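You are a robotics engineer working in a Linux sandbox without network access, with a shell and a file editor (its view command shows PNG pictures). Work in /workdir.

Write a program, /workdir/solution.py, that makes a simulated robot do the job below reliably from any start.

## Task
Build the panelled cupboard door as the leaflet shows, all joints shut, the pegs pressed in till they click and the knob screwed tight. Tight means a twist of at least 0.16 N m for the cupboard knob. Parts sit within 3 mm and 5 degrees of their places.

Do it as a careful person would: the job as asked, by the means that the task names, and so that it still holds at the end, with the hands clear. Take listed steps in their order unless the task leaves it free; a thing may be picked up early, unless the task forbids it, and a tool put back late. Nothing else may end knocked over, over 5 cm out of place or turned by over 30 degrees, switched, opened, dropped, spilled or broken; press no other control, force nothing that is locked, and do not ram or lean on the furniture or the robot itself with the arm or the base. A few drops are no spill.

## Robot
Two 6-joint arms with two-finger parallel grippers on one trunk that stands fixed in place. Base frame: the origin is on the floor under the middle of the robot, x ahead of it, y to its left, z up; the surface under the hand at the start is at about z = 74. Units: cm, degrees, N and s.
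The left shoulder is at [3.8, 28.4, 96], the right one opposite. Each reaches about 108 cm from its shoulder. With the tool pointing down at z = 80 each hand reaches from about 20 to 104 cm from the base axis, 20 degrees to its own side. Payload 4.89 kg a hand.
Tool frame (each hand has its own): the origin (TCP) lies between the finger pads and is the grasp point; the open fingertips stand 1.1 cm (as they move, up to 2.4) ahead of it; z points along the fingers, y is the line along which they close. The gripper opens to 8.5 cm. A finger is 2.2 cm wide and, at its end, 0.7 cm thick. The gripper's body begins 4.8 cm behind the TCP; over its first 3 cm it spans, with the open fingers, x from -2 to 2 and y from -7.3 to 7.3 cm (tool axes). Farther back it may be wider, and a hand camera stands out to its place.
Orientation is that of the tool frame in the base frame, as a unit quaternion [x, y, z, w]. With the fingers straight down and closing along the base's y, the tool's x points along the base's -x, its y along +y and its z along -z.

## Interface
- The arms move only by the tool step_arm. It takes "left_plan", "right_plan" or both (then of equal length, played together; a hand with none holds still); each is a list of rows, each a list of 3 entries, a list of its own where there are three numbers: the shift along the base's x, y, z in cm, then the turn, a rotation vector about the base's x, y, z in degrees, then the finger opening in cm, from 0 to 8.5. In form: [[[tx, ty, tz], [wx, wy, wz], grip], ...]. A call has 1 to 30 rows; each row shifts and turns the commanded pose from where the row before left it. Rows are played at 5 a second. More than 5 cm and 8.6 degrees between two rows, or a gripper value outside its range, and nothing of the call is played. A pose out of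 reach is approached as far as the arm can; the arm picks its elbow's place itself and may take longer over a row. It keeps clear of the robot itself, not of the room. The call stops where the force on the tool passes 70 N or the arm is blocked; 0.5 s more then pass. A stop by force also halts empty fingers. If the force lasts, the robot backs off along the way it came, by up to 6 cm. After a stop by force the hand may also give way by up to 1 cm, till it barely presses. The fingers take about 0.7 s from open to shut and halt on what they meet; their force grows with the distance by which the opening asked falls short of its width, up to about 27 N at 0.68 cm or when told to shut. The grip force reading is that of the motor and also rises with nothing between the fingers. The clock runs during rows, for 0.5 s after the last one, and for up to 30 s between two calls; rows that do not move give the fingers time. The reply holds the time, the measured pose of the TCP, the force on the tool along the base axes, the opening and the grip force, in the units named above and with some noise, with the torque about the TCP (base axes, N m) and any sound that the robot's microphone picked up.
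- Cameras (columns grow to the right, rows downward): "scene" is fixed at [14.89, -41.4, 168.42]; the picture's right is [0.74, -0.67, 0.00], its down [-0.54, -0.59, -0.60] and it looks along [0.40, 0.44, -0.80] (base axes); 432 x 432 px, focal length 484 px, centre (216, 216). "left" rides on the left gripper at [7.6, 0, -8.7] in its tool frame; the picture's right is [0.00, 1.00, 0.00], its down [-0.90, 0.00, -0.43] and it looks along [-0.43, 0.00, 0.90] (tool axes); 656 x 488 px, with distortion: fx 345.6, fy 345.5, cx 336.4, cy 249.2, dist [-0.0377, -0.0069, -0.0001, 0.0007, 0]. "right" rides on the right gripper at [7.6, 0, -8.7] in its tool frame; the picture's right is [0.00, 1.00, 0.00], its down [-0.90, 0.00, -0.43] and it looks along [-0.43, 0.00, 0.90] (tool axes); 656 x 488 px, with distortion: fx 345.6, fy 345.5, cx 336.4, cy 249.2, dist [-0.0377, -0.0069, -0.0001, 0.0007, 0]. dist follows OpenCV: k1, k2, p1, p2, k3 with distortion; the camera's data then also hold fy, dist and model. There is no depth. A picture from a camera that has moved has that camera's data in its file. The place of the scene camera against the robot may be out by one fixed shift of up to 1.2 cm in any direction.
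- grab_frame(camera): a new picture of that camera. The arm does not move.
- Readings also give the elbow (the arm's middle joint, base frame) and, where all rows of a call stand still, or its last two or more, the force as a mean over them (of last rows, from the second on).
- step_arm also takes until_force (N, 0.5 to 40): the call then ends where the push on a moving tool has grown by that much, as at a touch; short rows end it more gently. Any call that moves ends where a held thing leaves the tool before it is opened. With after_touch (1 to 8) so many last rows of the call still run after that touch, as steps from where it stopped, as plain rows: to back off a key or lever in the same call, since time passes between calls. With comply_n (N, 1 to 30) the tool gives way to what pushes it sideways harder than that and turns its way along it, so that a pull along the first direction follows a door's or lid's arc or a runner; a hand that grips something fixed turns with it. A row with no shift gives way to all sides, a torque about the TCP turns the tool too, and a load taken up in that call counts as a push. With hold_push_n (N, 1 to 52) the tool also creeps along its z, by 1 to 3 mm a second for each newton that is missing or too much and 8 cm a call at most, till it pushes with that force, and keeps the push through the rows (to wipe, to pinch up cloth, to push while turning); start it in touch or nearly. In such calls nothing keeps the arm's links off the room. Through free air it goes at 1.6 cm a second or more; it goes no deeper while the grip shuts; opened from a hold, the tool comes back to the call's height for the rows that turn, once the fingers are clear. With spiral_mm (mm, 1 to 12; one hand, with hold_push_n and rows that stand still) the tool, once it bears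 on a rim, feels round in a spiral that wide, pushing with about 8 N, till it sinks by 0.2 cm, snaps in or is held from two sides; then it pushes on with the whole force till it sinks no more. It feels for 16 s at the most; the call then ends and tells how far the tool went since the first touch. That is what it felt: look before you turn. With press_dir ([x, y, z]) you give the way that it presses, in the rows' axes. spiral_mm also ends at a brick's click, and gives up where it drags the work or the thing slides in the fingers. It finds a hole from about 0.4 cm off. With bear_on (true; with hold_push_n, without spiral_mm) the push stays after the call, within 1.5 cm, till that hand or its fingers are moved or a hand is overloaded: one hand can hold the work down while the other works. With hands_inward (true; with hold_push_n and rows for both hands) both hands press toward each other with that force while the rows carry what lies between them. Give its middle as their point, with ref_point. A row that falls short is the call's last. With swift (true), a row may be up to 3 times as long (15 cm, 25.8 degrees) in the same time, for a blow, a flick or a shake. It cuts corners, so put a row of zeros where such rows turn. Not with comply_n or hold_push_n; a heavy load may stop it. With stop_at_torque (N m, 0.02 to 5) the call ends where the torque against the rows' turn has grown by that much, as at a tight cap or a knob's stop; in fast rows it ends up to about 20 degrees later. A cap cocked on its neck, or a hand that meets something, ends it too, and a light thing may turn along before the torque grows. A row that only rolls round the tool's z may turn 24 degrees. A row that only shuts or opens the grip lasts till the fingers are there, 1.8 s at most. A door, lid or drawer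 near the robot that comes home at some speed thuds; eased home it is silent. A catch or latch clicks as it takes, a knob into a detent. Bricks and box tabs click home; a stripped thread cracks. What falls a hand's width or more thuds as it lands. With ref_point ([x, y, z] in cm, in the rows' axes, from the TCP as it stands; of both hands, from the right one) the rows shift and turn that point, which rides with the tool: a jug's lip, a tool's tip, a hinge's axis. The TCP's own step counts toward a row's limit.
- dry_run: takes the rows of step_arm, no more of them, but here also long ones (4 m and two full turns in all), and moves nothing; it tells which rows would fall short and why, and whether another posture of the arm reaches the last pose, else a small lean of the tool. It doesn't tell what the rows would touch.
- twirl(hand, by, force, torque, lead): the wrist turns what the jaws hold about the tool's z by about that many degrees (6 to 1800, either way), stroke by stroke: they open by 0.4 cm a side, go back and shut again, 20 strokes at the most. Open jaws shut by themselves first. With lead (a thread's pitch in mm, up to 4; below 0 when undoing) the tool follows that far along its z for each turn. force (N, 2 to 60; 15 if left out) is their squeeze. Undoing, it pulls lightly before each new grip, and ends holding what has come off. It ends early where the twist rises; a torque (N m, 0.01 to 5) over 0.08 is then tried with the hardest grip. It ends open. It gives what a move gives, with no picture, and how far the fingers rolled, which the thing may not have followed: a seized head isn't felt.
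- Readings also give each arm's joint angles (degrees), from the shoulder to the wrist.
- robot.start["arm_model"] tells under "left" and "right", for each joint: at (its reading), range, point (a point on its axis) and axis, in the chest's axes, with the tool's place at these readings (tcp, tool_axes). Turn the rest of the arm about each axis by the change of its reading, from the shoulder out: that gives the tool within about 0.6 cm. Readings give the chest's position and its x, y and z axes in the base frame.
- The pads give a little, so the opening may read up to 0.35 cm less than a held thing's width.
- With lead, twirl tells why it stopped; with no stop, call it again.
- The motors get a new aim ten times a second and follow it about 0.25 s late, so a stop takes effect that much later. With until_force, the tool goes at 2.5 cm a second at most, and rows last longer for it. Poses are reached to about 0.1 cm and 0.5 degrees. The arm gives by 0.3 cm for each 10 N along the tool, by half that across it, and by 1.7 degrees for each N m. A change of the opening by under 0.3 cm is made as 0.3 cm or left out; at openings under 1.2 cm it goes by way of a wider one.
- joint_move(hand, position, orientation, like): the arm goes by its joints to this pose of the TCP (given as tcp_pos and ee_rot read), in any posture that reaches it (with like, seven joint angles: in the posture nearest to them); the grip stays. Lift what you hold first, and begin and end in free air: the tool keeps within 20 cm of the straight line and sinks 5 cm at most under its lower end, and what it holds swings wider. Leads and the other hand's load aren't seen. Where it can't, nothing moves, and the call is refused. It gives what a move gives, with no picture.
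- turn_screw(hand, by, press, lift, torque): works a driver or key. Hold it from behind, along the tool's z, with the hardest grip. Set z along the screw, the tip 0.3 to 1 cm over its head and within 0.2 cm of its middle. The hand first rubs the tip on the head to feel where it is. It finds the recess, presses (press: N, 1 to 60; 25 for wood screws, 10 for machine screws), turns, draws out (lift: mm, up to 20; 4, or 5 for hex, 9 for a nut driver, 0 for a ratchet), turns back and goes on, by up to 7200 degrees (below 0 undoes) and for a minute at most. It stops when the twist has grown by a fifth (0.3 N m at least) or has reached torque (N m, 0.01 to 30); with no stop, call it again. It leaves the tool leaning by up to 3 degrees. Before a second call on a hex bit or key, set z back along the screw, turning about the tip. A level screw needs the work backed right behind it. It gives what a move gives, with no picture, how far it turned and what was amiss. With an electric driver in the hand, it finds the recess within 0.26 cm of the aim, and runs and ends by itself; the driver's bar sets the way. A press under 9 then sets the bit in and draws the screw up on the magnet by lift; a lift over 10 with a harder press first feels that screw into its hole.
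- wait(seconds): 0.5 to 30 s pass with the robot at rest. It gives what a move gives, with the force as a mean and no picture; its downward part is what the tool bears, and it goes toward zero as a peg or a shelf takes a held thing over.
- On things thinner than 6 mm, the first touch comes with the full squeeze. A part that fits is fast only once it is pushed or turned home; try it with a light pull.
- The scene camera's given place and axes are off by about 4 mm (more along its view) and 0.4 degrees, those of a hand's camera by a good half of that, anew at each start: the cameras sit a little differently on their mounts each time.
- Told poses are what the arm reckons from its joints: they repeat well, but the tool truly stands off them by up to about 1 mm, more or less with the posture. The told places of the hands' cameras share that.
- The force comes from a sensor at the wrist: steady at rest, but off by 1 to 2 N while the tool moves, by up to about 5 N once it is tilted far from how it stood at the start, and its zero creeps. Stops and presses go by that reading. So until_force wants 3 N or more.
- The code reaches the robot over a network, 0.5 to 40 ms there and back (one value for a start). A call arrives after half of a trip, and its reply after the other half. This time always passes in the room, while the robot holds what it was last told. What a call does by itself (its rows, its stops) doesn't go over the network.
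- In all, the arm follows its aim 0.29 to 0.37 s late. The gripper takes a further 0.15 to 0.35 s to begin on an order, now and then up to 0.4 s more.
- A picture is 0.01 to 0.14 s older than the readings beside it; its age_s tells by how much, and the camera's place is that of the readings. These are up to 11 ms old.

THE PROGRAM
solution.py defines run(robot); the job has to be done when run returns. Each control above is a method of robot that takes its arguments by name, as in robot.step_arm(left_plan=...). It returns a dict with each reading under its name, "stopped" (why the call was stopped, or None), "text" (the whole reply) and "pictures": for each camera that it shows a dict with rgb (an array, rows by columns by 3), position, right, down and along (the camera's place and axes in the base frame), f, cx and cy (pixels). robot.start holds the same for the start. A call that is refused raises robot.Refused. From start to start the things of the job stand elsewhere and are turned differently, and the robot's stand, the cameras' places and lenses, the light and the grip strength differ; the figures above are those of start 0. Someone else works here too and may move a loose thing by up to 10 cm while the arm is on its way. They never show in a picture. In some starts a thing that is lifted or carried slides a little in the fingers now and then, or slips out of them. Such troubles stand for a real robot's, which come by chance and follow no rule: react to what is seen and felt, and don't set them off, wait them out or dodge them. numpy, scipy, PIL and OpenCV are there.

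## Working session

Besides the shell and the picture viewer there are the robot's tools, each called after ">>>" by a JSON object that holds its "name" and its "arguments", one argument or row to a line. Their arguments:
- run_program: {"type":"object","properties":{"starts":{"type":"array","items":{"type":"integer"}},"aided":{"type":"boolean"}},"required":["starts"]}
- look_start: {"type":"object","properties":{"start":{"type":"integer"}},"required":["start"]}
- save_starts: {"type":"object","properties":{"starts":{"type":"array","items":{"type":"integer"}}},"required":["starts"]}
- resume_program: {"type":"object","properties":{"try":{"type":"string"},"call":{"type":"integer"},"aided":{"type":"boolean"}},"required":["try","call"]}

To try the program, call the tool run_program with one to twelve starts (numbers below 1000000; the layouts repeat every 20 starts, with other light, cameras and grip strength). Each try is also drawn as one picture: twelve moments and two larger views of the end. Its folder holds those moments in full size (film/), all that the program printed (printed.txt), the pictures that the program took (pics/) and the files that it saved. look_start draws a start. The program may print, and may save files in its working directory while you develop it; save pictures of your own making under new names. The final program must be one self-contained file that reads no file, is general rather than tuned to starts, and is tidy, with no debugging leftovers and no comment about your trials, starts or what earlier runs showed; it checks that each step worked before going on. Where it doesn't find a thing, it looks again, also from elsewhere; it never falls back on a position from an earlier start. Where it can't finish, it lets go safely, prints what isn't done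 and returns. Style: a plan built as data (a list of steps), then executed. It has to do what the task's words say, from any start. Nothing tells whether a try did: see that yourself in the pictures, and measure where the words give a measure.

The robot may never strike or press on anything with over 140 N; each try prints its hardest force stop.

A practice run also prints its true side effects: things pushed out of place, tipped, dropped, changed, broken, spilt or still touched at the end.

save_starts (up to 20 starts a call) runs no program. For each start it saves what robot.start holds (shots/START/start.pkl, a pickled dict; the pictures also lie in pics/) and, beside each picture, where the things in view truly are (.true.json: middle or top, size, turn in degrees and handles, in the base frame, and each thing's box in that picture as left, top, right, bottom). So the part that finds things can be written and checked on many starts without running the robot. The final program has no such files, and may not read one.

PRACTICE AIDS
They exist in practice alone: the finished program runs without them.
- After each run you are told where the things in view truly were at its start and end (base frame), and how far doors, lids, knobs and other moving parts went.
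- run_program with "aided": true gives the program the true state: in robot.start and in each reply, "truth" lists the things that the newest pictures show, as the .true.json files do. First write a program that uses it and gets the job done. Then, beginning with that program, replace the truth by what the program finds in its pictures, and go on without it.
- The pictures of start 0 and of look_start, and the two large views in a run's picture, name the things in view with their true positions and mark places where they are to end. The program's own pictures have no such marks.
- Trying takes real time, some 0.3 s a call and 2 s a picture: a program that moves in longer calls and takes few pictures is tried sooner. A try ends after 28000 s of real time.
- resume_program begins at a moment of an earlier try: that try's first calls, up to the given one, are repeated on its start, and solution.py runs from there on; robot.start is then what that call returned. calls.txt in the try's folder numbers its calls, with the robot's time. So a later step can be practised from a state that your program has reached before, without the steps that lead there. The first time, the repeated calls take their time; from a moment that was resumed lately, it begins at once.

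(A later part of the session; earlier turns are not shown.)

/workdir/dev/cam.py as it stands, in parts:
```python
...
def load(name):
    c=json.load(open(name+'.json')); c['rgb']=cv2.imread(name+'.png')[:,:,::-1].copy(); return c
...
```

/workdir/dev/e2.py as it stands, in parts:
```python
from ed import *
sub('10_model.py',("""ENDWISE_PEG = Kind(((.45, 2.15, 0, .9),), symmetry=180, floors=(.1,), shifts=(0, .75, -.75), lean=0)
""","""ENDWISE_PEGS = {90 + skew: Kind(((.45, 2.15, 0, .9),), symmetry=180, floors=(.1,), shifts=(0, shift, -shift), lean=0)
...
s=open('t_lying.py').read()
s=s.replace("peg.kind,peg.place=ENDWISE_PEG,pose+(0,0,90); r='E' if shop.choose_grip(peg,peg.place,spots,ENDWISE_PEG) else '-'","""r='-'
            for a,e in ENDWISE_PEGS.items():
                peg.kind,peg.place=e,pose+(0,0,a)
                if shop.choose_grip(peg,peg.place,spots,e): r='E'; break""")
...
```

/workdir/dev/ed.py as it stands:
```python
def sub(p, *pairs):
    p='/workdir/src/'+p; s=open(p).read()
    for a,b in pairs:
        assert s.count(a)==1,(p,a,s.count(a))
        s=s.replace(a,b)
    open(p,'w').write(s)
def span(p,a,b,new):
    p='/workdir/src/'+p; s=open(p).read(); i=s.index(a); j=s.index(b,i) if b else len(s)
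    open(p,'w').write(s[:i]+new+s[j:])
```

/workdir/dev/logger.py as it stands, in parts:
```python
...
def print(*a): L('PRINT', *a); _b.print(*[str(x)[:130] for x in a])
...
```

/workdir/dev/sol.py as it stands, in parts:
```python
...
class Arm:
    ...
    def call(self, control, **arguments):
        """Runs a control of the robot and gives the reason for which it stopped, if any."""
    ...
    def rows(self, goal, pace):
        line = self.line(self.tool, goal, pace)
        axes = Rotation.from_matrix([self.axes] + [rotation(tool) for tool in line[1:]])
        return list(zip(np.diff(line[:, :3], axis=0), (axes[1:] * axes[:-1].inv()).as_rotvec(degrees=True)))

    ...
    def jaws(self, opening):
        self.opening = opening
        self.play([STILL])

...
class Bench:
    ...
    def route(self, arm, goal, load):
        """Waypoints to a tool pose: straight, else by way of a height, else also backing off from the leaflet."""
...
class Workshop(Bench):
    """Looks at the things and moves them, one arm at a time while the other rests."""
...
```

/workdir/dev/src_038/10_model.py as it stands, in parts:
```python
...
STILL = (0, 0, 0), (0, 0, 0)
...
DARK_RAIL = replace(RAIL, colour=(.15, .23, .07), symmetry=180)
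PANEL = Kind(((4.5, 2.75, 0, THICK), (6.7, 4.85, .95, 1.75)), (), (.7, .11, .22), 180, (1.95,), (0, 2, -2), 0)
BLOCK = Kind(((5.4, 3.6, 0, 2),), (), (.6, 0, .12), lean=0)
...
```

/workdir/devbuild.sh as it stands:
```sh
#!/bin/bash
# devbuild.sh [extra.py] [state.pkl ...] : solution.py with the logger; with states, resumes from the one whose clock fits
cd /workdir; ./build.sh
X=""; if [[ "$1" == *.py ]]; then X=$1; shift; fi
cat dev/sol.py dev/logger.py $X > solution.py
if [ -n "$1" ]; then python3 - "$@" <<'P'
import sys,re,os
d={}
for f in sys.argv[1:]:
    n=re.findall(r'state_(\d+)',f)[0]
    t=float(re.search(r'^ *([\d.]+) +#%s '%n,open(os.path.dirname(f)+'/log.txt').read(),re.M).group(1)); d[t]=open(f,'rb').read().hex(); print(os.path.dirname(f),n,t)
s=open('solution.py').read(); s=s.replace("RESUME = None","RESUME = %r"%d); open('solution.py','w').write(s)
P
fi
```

```bash
cd /workdir && sed -n '/STEP right panel/,$p' runs/039_start106/log.txt | grep -v -E '#[0-9]+ (pic|survey)' | cut -c1-190 | head -70; for s in 103 108 110 111; do echo == $s; grep -B5 'left the tool' runs/039_start$s/log.txt | grep -v PRINT | cut -c1-170; done
```

```text
 438.6 STEP right panel
 442.0   #257 approach l p[83.82, 46.05, 84.39] y-41.2 l-0.0 F[0.1, -0.6, -0.5] g8.51   
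 442.0 measure panel [83.81, 45.95, 138.59] -> [83.87, 45.93, 138.49] q0.92 
 443.8   #259 grasp l p[83.94, 45.85, 82.99] y-41.7 l-0.1 F[1.1, 0.8, 0.4] g7.13   
 444.8   #260 grasp l p[83.89, 45.93, 82.94] y-41.3 l-0.1 F[0.3, 0.5, 0.6] g7.13   
 447.5   #261 grasp l p[83.88, 45.88, 77.97] y-41.3 l-0.1 F[0.8, 0.9, -0.3] g7.13 {'until_force': 6}  
 449.6   #262 grasp l p[83.87, 45.89, 77.97] y-41.3 l-0.1 F[0.7, 0.4, 0.2] g5.52   
 449.6 grasped panel left 0 0 0 1.95 1.6
 451.1   #263 lift l p[83.83, 45.95, 84.4] y-41.8 l0.0 F[0.0, 1.4, -2.1] g5.52   
 453.4   #264 lower l p[71.64, 27.57, 84.42] y-23.7 l0.1 F[1.2, 0.6, -0.1] g0.15  stopped in row 8 (left hand): the held thing left the tool; the commanded pose is now the measured one 
 453.4 PRINT right panel: stopped in row 8 (left hand): the held thing left the tool; the commanded pose is now the measured one
 455.1   #265 let_go l p[71.64, 27.57, 84.41] y-23.7 l0.0 F[1.0, 0.3, -0.4] g6.05   
 456.3   #266 let_go l p[71.63, 27.57, 90.94] y-23.7 l0.0 F[1.4, 0.5, -0.9] g6.05   
 457.4   #267 rise l p[71.63, 27.57, 90.93] y-23.7 l0.0 F[1.3, 1.1, -0.5] g6.05   
 477.8 measure hinge stile [79.54, 9.36, 89.88] -> [79.51, 9.35, 89.8] q0.89 
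 477.8 measure knob stile [69.95, -26.07, 4.27] -> [69.95, -26.08, 4.23] q0.82 
 477.8 measure panel [71.44, 15.65, -0.02] -> [71.42, 15.66, -0.1] q0.98 
 477.8 measure panel [83.87, 45.93, 138.49] -> None q0.03 
 477.8 measure peg block [75.13, -14.77, 88.32] -> [75.1, -14.81, 88.29] q0.71 
 477.8 measure dark rail [71.34, 9.28, 0.24] -> [71.35, 9.25, 0.06] q0.71 
 477.8 measure end rail [71.35, -3.18, 0.08] -> [71.33, -3.15, -0.05] q0.81 
 477.8 measure end rail [71.33, 21.99, -180.26] -> [71.32, 21.99, 179.74] q0.87 
 477.8 measure knob [64.82, 33.0, 0.0] -> [64.62, 33.1, 0.0] q0.57 
 477.8 found panel [73.43, 30.44, 157.27] 
 483.9   #285 inspect r p[71.53, 9.45, 95.03] y0.1 l0.0 F[-0.8, 0.2, 0.0] g8.51   
 483.9 measure hinge stile [79.51, 9.35, 89.8] -> [79.47, 9.32, 89.76] q0.81 
 483.9 measure panel [71.42, 15.66, -0.1] -> [71.41, 15.63, -0.19] q0.90 
 483.9 measure dark rail [71.35, 9.25, 0.06] -> [71.28, 9.26, 0.19] q0.88 
 483.9 measure end rail [71.33, -3.15, -0.05] -> [71.26, -3.17, -0.09] q0.90 
 483.9 measure end rail [71.32, 21.99, 179.74] -> [71.31, 21.92, 179.54] q0.89 
 483.9 door right [-0.06, 0.13, -0.19] lp[0.12, 0.03, 0.05] mr[0.02, -0.09, 0.43] rr[0.05, -0.02, 0.15] lr[-0.01, 0.07, -0.22]
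 483.9 STEP right panel
 488.6   #287 approach r p[49.94, -51.92, 103.98] y-0.3 l0.1 F[-0.6, 0.2, -0.4] g8.51   
 491.5   #288 approach l p[73.34, 30.39, 84.4] y-23.0 l-0.0 F[1.1, 1.3, 0.2] g8.51   
 491.5 measure panel [73.43, 30.44, 157.27] -> [73.4, 30.3, 157.63] q0.41 
 492.7   #290 grasp l p[73.46, 30.26, 82.98] y-22.4 l-0.0 F[1.2, 0.9, 0.2] g7.13   
 493.8   #291 grasp l p[73.39, 30.34, 82.98] y-22.4 l0.5 F[1.2, 0.6, 0.8] g7.13   
 496.8   #292 grasp l p[73.46, 30.32, 78.37] y-22.4 l-0.0 F[0.2, 1.5, 1.6] g7.13 {'until_force': 6} stopped in row 11 (left hand): FORCE 
 496.8 PRINT right panel: the fingers met something on their way down to the panel
 498.1   #293 rise l p[73.37, 30.34, 85.91] y-22.4 l-0.0 F[0.4, 0.7, -1.0] g7.13   
 518.7 measure hinge stile [79.47, 9.32, 89.76] -> [79.5, 9.34, 89.73] q0.91 
 518.7 measure knob stile [69.95, -26.08, 4.23] -> [69.95, -26.07, 4.22] q0.86 
 518.7 measure panel [71.41, 15.63, -0.19] -> [71.41, 15.66, -0.11] q0.98 
 518.7 measure panel [73.4, 30.3, 157.63] -> [73.24, 30.33, 158.75] q0.56 
 518.7 measure peg block [75.1, -14.81, 88.29] -> [75.11, -14.81, 88.36] q0.72 
 518.7 measure dark rail [71.28, 9.26, 0.19] -> [71.35, 9.27, 0.09] q0.69 
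 518.7 measure end rail [71.26, -3.17, -0.09] -> [71.33, -3.17, -0.13] q0.88 
 518.7 measure end rail [71.31, 21.92, 179.54] -> [71.32, 22.01, 179.81] q0.79 
 518.7 measure knob [64.62, 33.1, 0.0] -> [64.67, 33.05, 0.0] q0.61 
 523.9   #311 inspect r p[71.6, 9.39, 95.05] y-0.1 l-0.1 F[-0.3, 0.3, -0.9] g8.51   
 523.9 measure hinge stile [79.5, 9.34, 89.73] -> [79.44, 9.33, 89.75] q0.78 
 523.9 measure panel [71.41, 15.66, -0.11] -> [71.4, 15.65, -0.26] q0.90 
 523.9 measure dark rail [71.35, 9.27, 0.09] -> [71.27, 9.28, 0.22] q0.88 
 523.9 measure end rail [71.33, -3.17, -0.13] -> [71.24, -3.15, -0.08] q0.88 
 523.9 measure end rail [71.32, 22.01, 179.81] -> [71.29, 21.93, 179.54] q0.89 
 523.9 door right [-0.09, 0.14, -0.19] lp[0.13, 0.03, -0.02] mr[0.03, -0.08, 0.47] rr[0.05, -0.01, 0.17] lr[-0.0, 0.06, -0.21]
 523.9 STEP right panel
 528.5   #313 approach r p[49.97, -51.98, 104.06] y-0.1 l-0.1 F[0.1, 0.9, -0.1] g8.51   
 531.5   #314 approach l p[73.3, 30.27, 84.43] y-21.2 l-0.4 F[0.4, 0.7, 0.2] g8.51   
 531.5 measure panel [73.24, 30.33, 158.75] -> [73.31, 30.37, 159.35] q0.47 
 532.7   #316 grasp l p[73.25, 30.45, 83.02] y-20.7 l0.4 F[1.3, 0.6, -0.5] g7.13   
 533.8   #317 grasp l p[73.3, 30.38, 82.92] y-20.7 l0.2 F[0.8, 0.7, -0.3] g7.13   
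 536.6   #318 grasp l p[73.38, 30.39, 78.33] y-20.7 l-0.4 F[0.7, 1.1, 1.1] g7.13 {'until_force': 6} stopped in row 10 (left hand): FORCE 
 536.6 PRINT right panel: the fingers met something on their way down to the panel
 537.9   #319 rise l p[73.35, 30.36, 85.99] y-20.7 l-0.4 F[1.0, 1.1, -0.4] g7.13   
 558.2 measure hinge stile [79.44, 9.33, 89.75] -> [79.53, 9.35, 89.82] q0.87 
 558.2 measure knob stile [69.95, -26.07, 4.22] -> [69.96, -26.09, 4.22] q0.89 
 558.2 measure panel [71.4, 15.65, -0.26] -> [71.43, 15.64, -0.19] q0.98 
 558.2 measure panel [73.31, 30.37, 159.35] -> [73.26, 30.3, 158.84] q0.68 
 558.2 measure peg block [75.11, -14.81, 88.36] -> [75.14, -14.79, 88.26] q0.79 
== 103
 208.6   #127 grasp r p[64.25, -16.34, 82.93] y95.3 l0.0 F[0.1, -0.1, 0.2] g7.12   
 211.2   #128 grasp r p[64.23, -16.35, 77.9] y94.8 l0.1 F[0.0, -0.3, 0.5] g7.12 {'until_force': 6}  
 213.2   #129 grasp r p[64.22, -16.36, 77.92] y94.8 l0.1 F[0.1, -0.2, 0.0] g5.53   
 213.2 grasped panel right 0 0 0 1.95 1.6
 214.7   #130 lift r p[64.24, -16.36, 84.51] y94.8 l-0.3 F[0.2, -0.2, -2.3] g5.53   
 217.1   #131 lower r p[63.64, -22.65, 84.39] y29.2 l0.0 F[0.4, 0.2, -0.2] g1.6  stopped in row 10 (right hand): the held thing left the tool; the commanded pose is now t
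--
 609.9 measure peg block [78.14, -28.68, -87.74] -> [78.13, -28.69, -87.74] q0.88 
 611.6   #354 grasp r p[79.88, -28.57, 84.94] y2.4 l-0.3 F[-0.1, -0.3, 0.8] g2.45   
 614.5   #355 grasp r p[79.9, -28.56, 79.79] y2.4 l-0.0 F[-0.3, -0.1, 0.5] g2.45 {'until_force': 6}  
 615.9   #356 grasp r p[79.88, -28.58, 79.9] y2.4 l-0.0 F[-0.3, 0.0, 0.4] g0.88   
 615.9 grasped peg right -0.0 0 0 3.5 1.6
 617.0   #357 lift r p[79.9, -28.59, 86.38] y2.4 l0.1 F[0.4, 0.1, -0.3] g0.0  stopped in row 4 (right hand): the held thing left the tool; the commanded pose is now the m
== 108
 342.9   #189 grasp r p[53.88, -28.69, 82.88] y-2.2 l0.3 F[-0.1, -0.4, 0.2] g7.12   
 343.9   #190 grasp r p[53.9, -28.6, 82.99] y-2.2 l0.1 F[-0.1, -0.2, -0.2] g7.12   
 346.8   #191 grasp r p[53.95, -28.61, 77.92] y-2.2 l-0.2 F[0.3, 0.0, 0.4] g7.12 {'until_force': 6}  
 349.0   #192 grasp r p[53.93, -28.61, 77.93] y-1.9 l-0.2 F[0.7, -0.1, 0.1] g5.48   
 349.0 grasped panel right 0 0 0 1.95 1.6
 350.5   #193 lift r p[53.94, -28.68, 84.5] y-1.9 l-0.2 F[-0.5, 0.1, -0.2] g4.44  stopped in row 4 (right hand): the held thing left the tool; the commanded pose is now t
--
 471.6 measure panel [82.05, 35.0, 44.63] -> [82.11, 35.06, 44.53] q0.95 
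 473.5   #262 grasp l p[82.15, 35.1, 82.99] y44.7 l-0.1 F[-0.6, -0.6, 0.7] g7.12   
 476.4   #263 grasp l p[82.12, 35.09, 77.95] y44.7 l0.1 F[-0.1, -0.4, 0.5] g7.12 {'until_force': 6}  
 478.7   #264 grasp l p[82.12, 35.08, 77.96] y44.6 l0.0 F[-0.6, -0.4, 0.6] g5.48   
 478.7 grasped panel left 0 0 0 1.95 1.6
 480.0   #265 lift l p[82.12, 35.07, 84.43] y44.6 l0.0 F[-0.5, -0.4, 0.1] g2.44  stopped in row 4 (left hand): the held thing left the tool; the commanded pose is now the
== 110
 405.7 measure panel [84.73, 32.78, 133.2] -> [84.77, 32.72, 133.2] q0.94 
 407.6   #230 grasp l p[84.77, 32.72, 82.98] y-46.5 l-0.3 F[0.0, -0.2, 0.5] g7.12   
 410.5   #231 grasp l p[84.77, 32.69, 77.94] y-47.1 l-0.2 F[-0.1, 0.3, 0.6] g7.12 {'until_force': 6}  
 412.7   #232 grasp l p[84.76, 32.69, 77.93] y-47.1 l-0.1 F[-0.5, 0.5, 0.4] g5.52   
 412.7 grasped panel left 0 0 0 1.95 1.6
 414.2   #233 lift l p[84.81, 32.73, 84.43] y-46.6 l0.3 F[-0.2, 0.0, -0.7] g4.43  stopped in row 4 (left hand): the held thing left the tool; the commanded pose is now th
== 111
 366.4   #217 grasp r p[52.0, -28.74, 82.94] y5.0 l0.0 F[-0.6, -0.2, -0.5] g7.12   
 369.0   #218 grasp r p[52.02, -28.72, 77.92] y4.9 l0.0 F[-1.0, -0.4, 0.0] g7.12 {'until_force': 6}  
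 371.1   #219 grasp r p[52.02, -28.71, 77.94] y4.9 l0.1 F[-1.5, -0.9, -0.2] g5.52   
 371.1 grasped panel right 0 0 0 1.95 1.6
 372.6   #220 lift r p[52.03, -28.72, 84.49] y4.9 l0.0 F[-1.2, -0.5, -2.1] g5.52   
 375.1   #221 lower r p[50.22, -1.76, 84.4] y0.1 l-0.3 F[-0.5, -0.2, -0.2] g4.33  stopped in row 10 (right hand): the held thing left the tool; the commanded pose is now 
```

View /workdir/runs/039_start106/film.png

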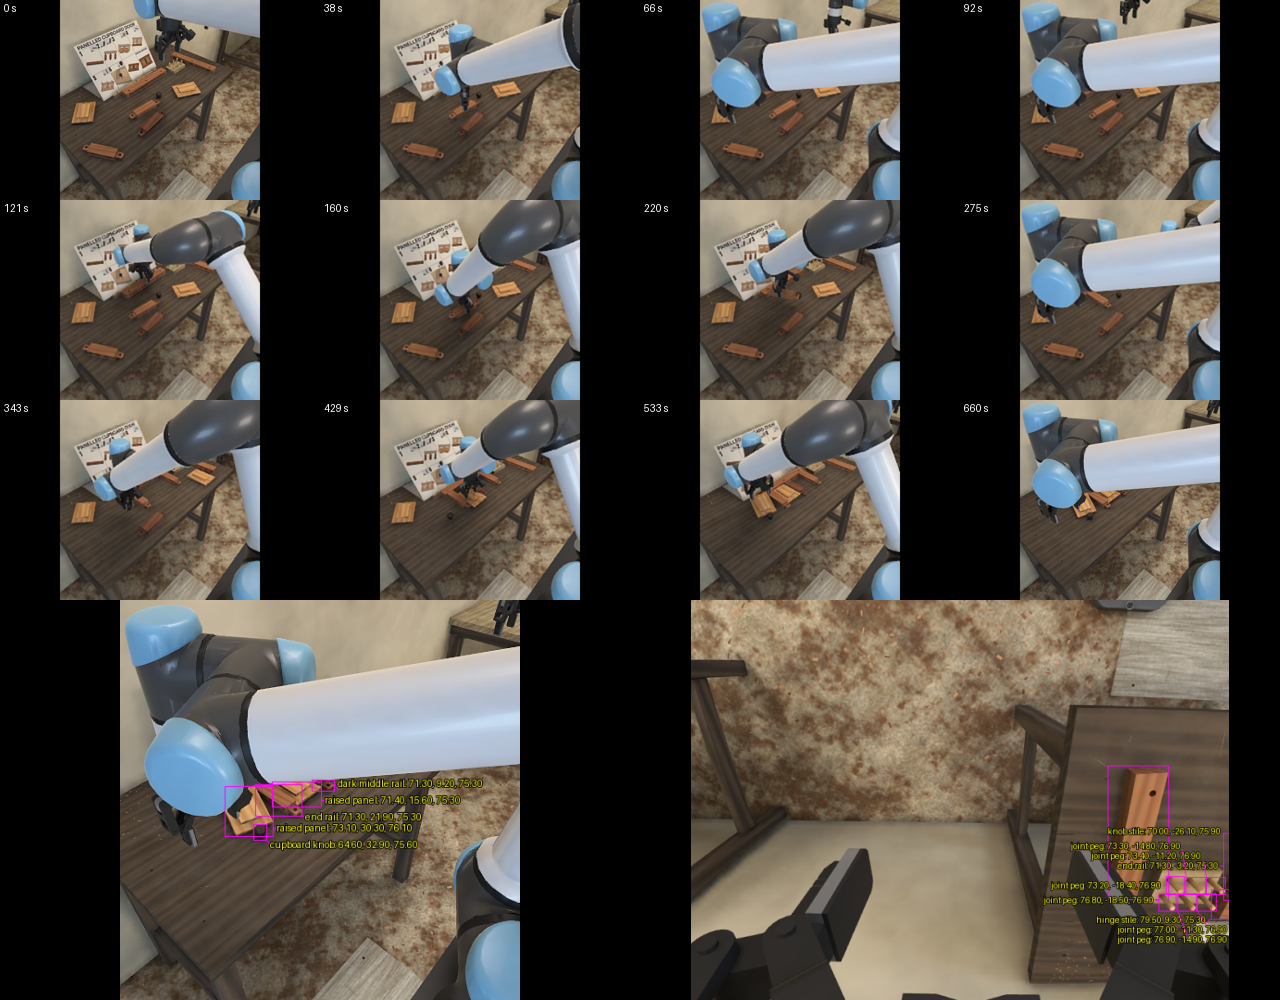

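```bash
cd /workdir && python3 - <<'E'
import glob,re,collections
lifts=collections.Counter(); slips=collections.Counter(); ev=[]
seen=set()
for f in sorted(glob.glob('runs/*/log.txt')):
    run=f.split('/')[1]
    if run[:3] in('033','034','035','036','037','038') or not ('015'<=run[:3]): continue
    L=open(f).read().split('\n'); cur=None; inj=False
    for i,l in enumerate(L):
        m=re.search(r'grasped (.*?) (left|right) (\S+) (\S+) (\S+) (\S+)',l)
        if m:
            cur=m[1]; inj=False; t0=float(l.split()[0]); key=(cur,round(float(m[6]),1))
            lifted=' lift ' in L[i+1]
            if lifted: lifts[key]+=1
        if ' DROP ' in l: inj=True
        if 'PRINT' in l and ('left the tool' in l or 'left the fingers' in l) and not inj:
            slips[key]+=1; ev.append((run,cur,lifted,round(float(l.split()[0])-t0,1)))
for k in sorted(lifts): print(k,lifts[k],slips[k])
print(ev)
E
```

```text
('dark rail', 0.5) 79 0
('end rail', 0.5) 147 5
('hinge stile', 0.5) 24 4
('knob', 1.2) 5 0
('knob', 1.5) 87 0
('knob stile', 0.5) 69 1
('panel', 1.9) 197 14
('peg', 0.1) 34 0
('peg', 0.4) 1 0
('peg', 2.1) 7 0
('peg', 2.7) 43 0
('peg', 2.8) 11 0
('peg', 3.3) 1 0
('peg', 3.5) 382 3
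('peg', 4.5) 1 0
('peg', 4.6) 1 0
('peg', 4.7) 7 1
('peg', 5.4) 17 0
[('017_start0', 'hinge stile', True, 1.5), ('018_start0', 'hinge stile', True, 3.3), ('018_start0', 'panel', True, 1.5), ('018_start12', 'panel', True, 1.1), ('019_start33', 'knob stile', True, 1.3), ('019_start39', 'panel', True, 1.3), ('022_start40', 'hinge stile', True, 3.2), ('022_start40', 'end rail', True, 1.2), ('022_start40', 'end rail', True, 1.3), ('022_start43', 'peg', True, 3.2), ('022_start52', 'peg', True, 1.4), ('022_start56', 'panel', True, 1.2), ('022_start56', 'panel', True, 3.0), ('031_start61', 'end rail', True, 1.3), ('031_start79', 'panel', True, 1.6), ('031_start79', 'panel', True, 3.9), ('032_start60', 'hinge stile', True, 3.7), ('032_start61', 'end rail', True, 1.1), ('032_start73', 'peg', True, 3.3), ('032_start74', 'panel', True, 1.2), ('039_start103', 'panel', True, 3.9), ('039_start103', 'peg', True, 1.1), ('039_start106', 'end rail', True, 4.4), ('039_start106', 'panel', True, 3.8), ('039_start108', 'panel', True, 1.5), ('039_start108', 'panel', True, 1.3), ('039_start110', 'panel', True, 1.5), ('039_start111', 'panel', True, 4.0)]
```

```bash
cd /workdir/dev && python3 - <<'E'
from ed import *
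sub('10_model.py',("180, (1.95,), (0, 2, -2), 0)","180, (1.8,), (0, 2, -2), 0)"))
E
cat > exp_part.py <<'E'

_tv = Workshop.travel
def _slipping(s, arm, goal, opening=None):
    rng = _S.setdefault('rng', np.random.default_rng(int(abs(s.arms[0].robot.start['left_tcp_pos'][1]) * 1000) + 11))
    if s.held and s.held[0] in s.things[1:-1] and _sys._getframe(2).f_code.co_name == 'carry' and _S.get("last") != _S.get("step") and np.linalg.norm((goal - arm.tool)[:2]) > 12 and len(s.route(arm, goal, [])) == 1:
        _S["last"] = _S.get("step"); rows = arm.rows(goal, 3)[:26] + [STILL] * 3
        at = int(rng.uniform(.25, .9) * (len(rows) - 3))
        plan = [[list(map(float, a)), list(map(float, b)), 8.5 if i >= at - 2 else 0.] for i, (a, b) in enumerate(rows)]
        L('DROP', s.held[0].name, at, len(rows)); _S['dropped'] = True
        arm.call('step_arm', **{arm.name + '_plan': plan}); arm.jaws(0)
    return _tv(s, arm, goal, opening)
Workshop.travel = _slipping
_vw = Workshop.view
def _seen(s, arm):
    v = _vw(s, arm)
    for t in _S.get('truth') or []:
        if (t['tilt'] > 1 or t['centre'][2] > 75.5 and t['name'][-4:] in ('rail', 'anel')) and t['name'] != 'door leaflet':
            key = (t['name'], t['tilt'], *np.round(t['centre']))
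            if key not in _S.setdefault('odd', set()): _S['odd'].add(key); L('ODD', t['name'], t['centre'], t['yaw'], t['tilt'])
    return v
Workshop.view = _seen
PLAN = PLAN[:12]
E
cd ..; ./devbuild.sh dev/exp_part.py; python3 -c "
import json;d=json.load(open('shots/0/pics/000_scene.true.json')); print(d[0] if isinstance(d,list) else d)" | cut -c1-600
```

```text
{'time_s': 0.0, 'things': [{'name': 'hinge stile', 'centre': [66.2, 3.6, 75.3], 'size': [31.0, 4.4, 2.7], 'yaw': -44.0, 'tilt': 0, 'foot_top_z': [74.0, 76.7], 'box': [181, 212, 316, 236]}, {'name': 'knob stile', 'centre': [77.8, -35.7, 75.9], 'size': [31.0, 4.4, 3.8], 'yaw': 172.0, 'tilt': 0, 'foot_top_z': [74.0, 77.8], 'box': [356, 290, 432, 355]}, {'name': 'end rail', 'centre': [53.2, 44.4, 75.3], 'size': [4.0, 17.6, 2.7], 'yaw': -160.0, 'tilt': 0, 'foot_top_z': [74.0, 76.7], 'box': [74, 142, 134, 174]}, {'name': 'dark middle rail', 'centre': [68.7, 46.4, 75.3], 'size': [4.0, 17.6, 2.7], 'ya
```

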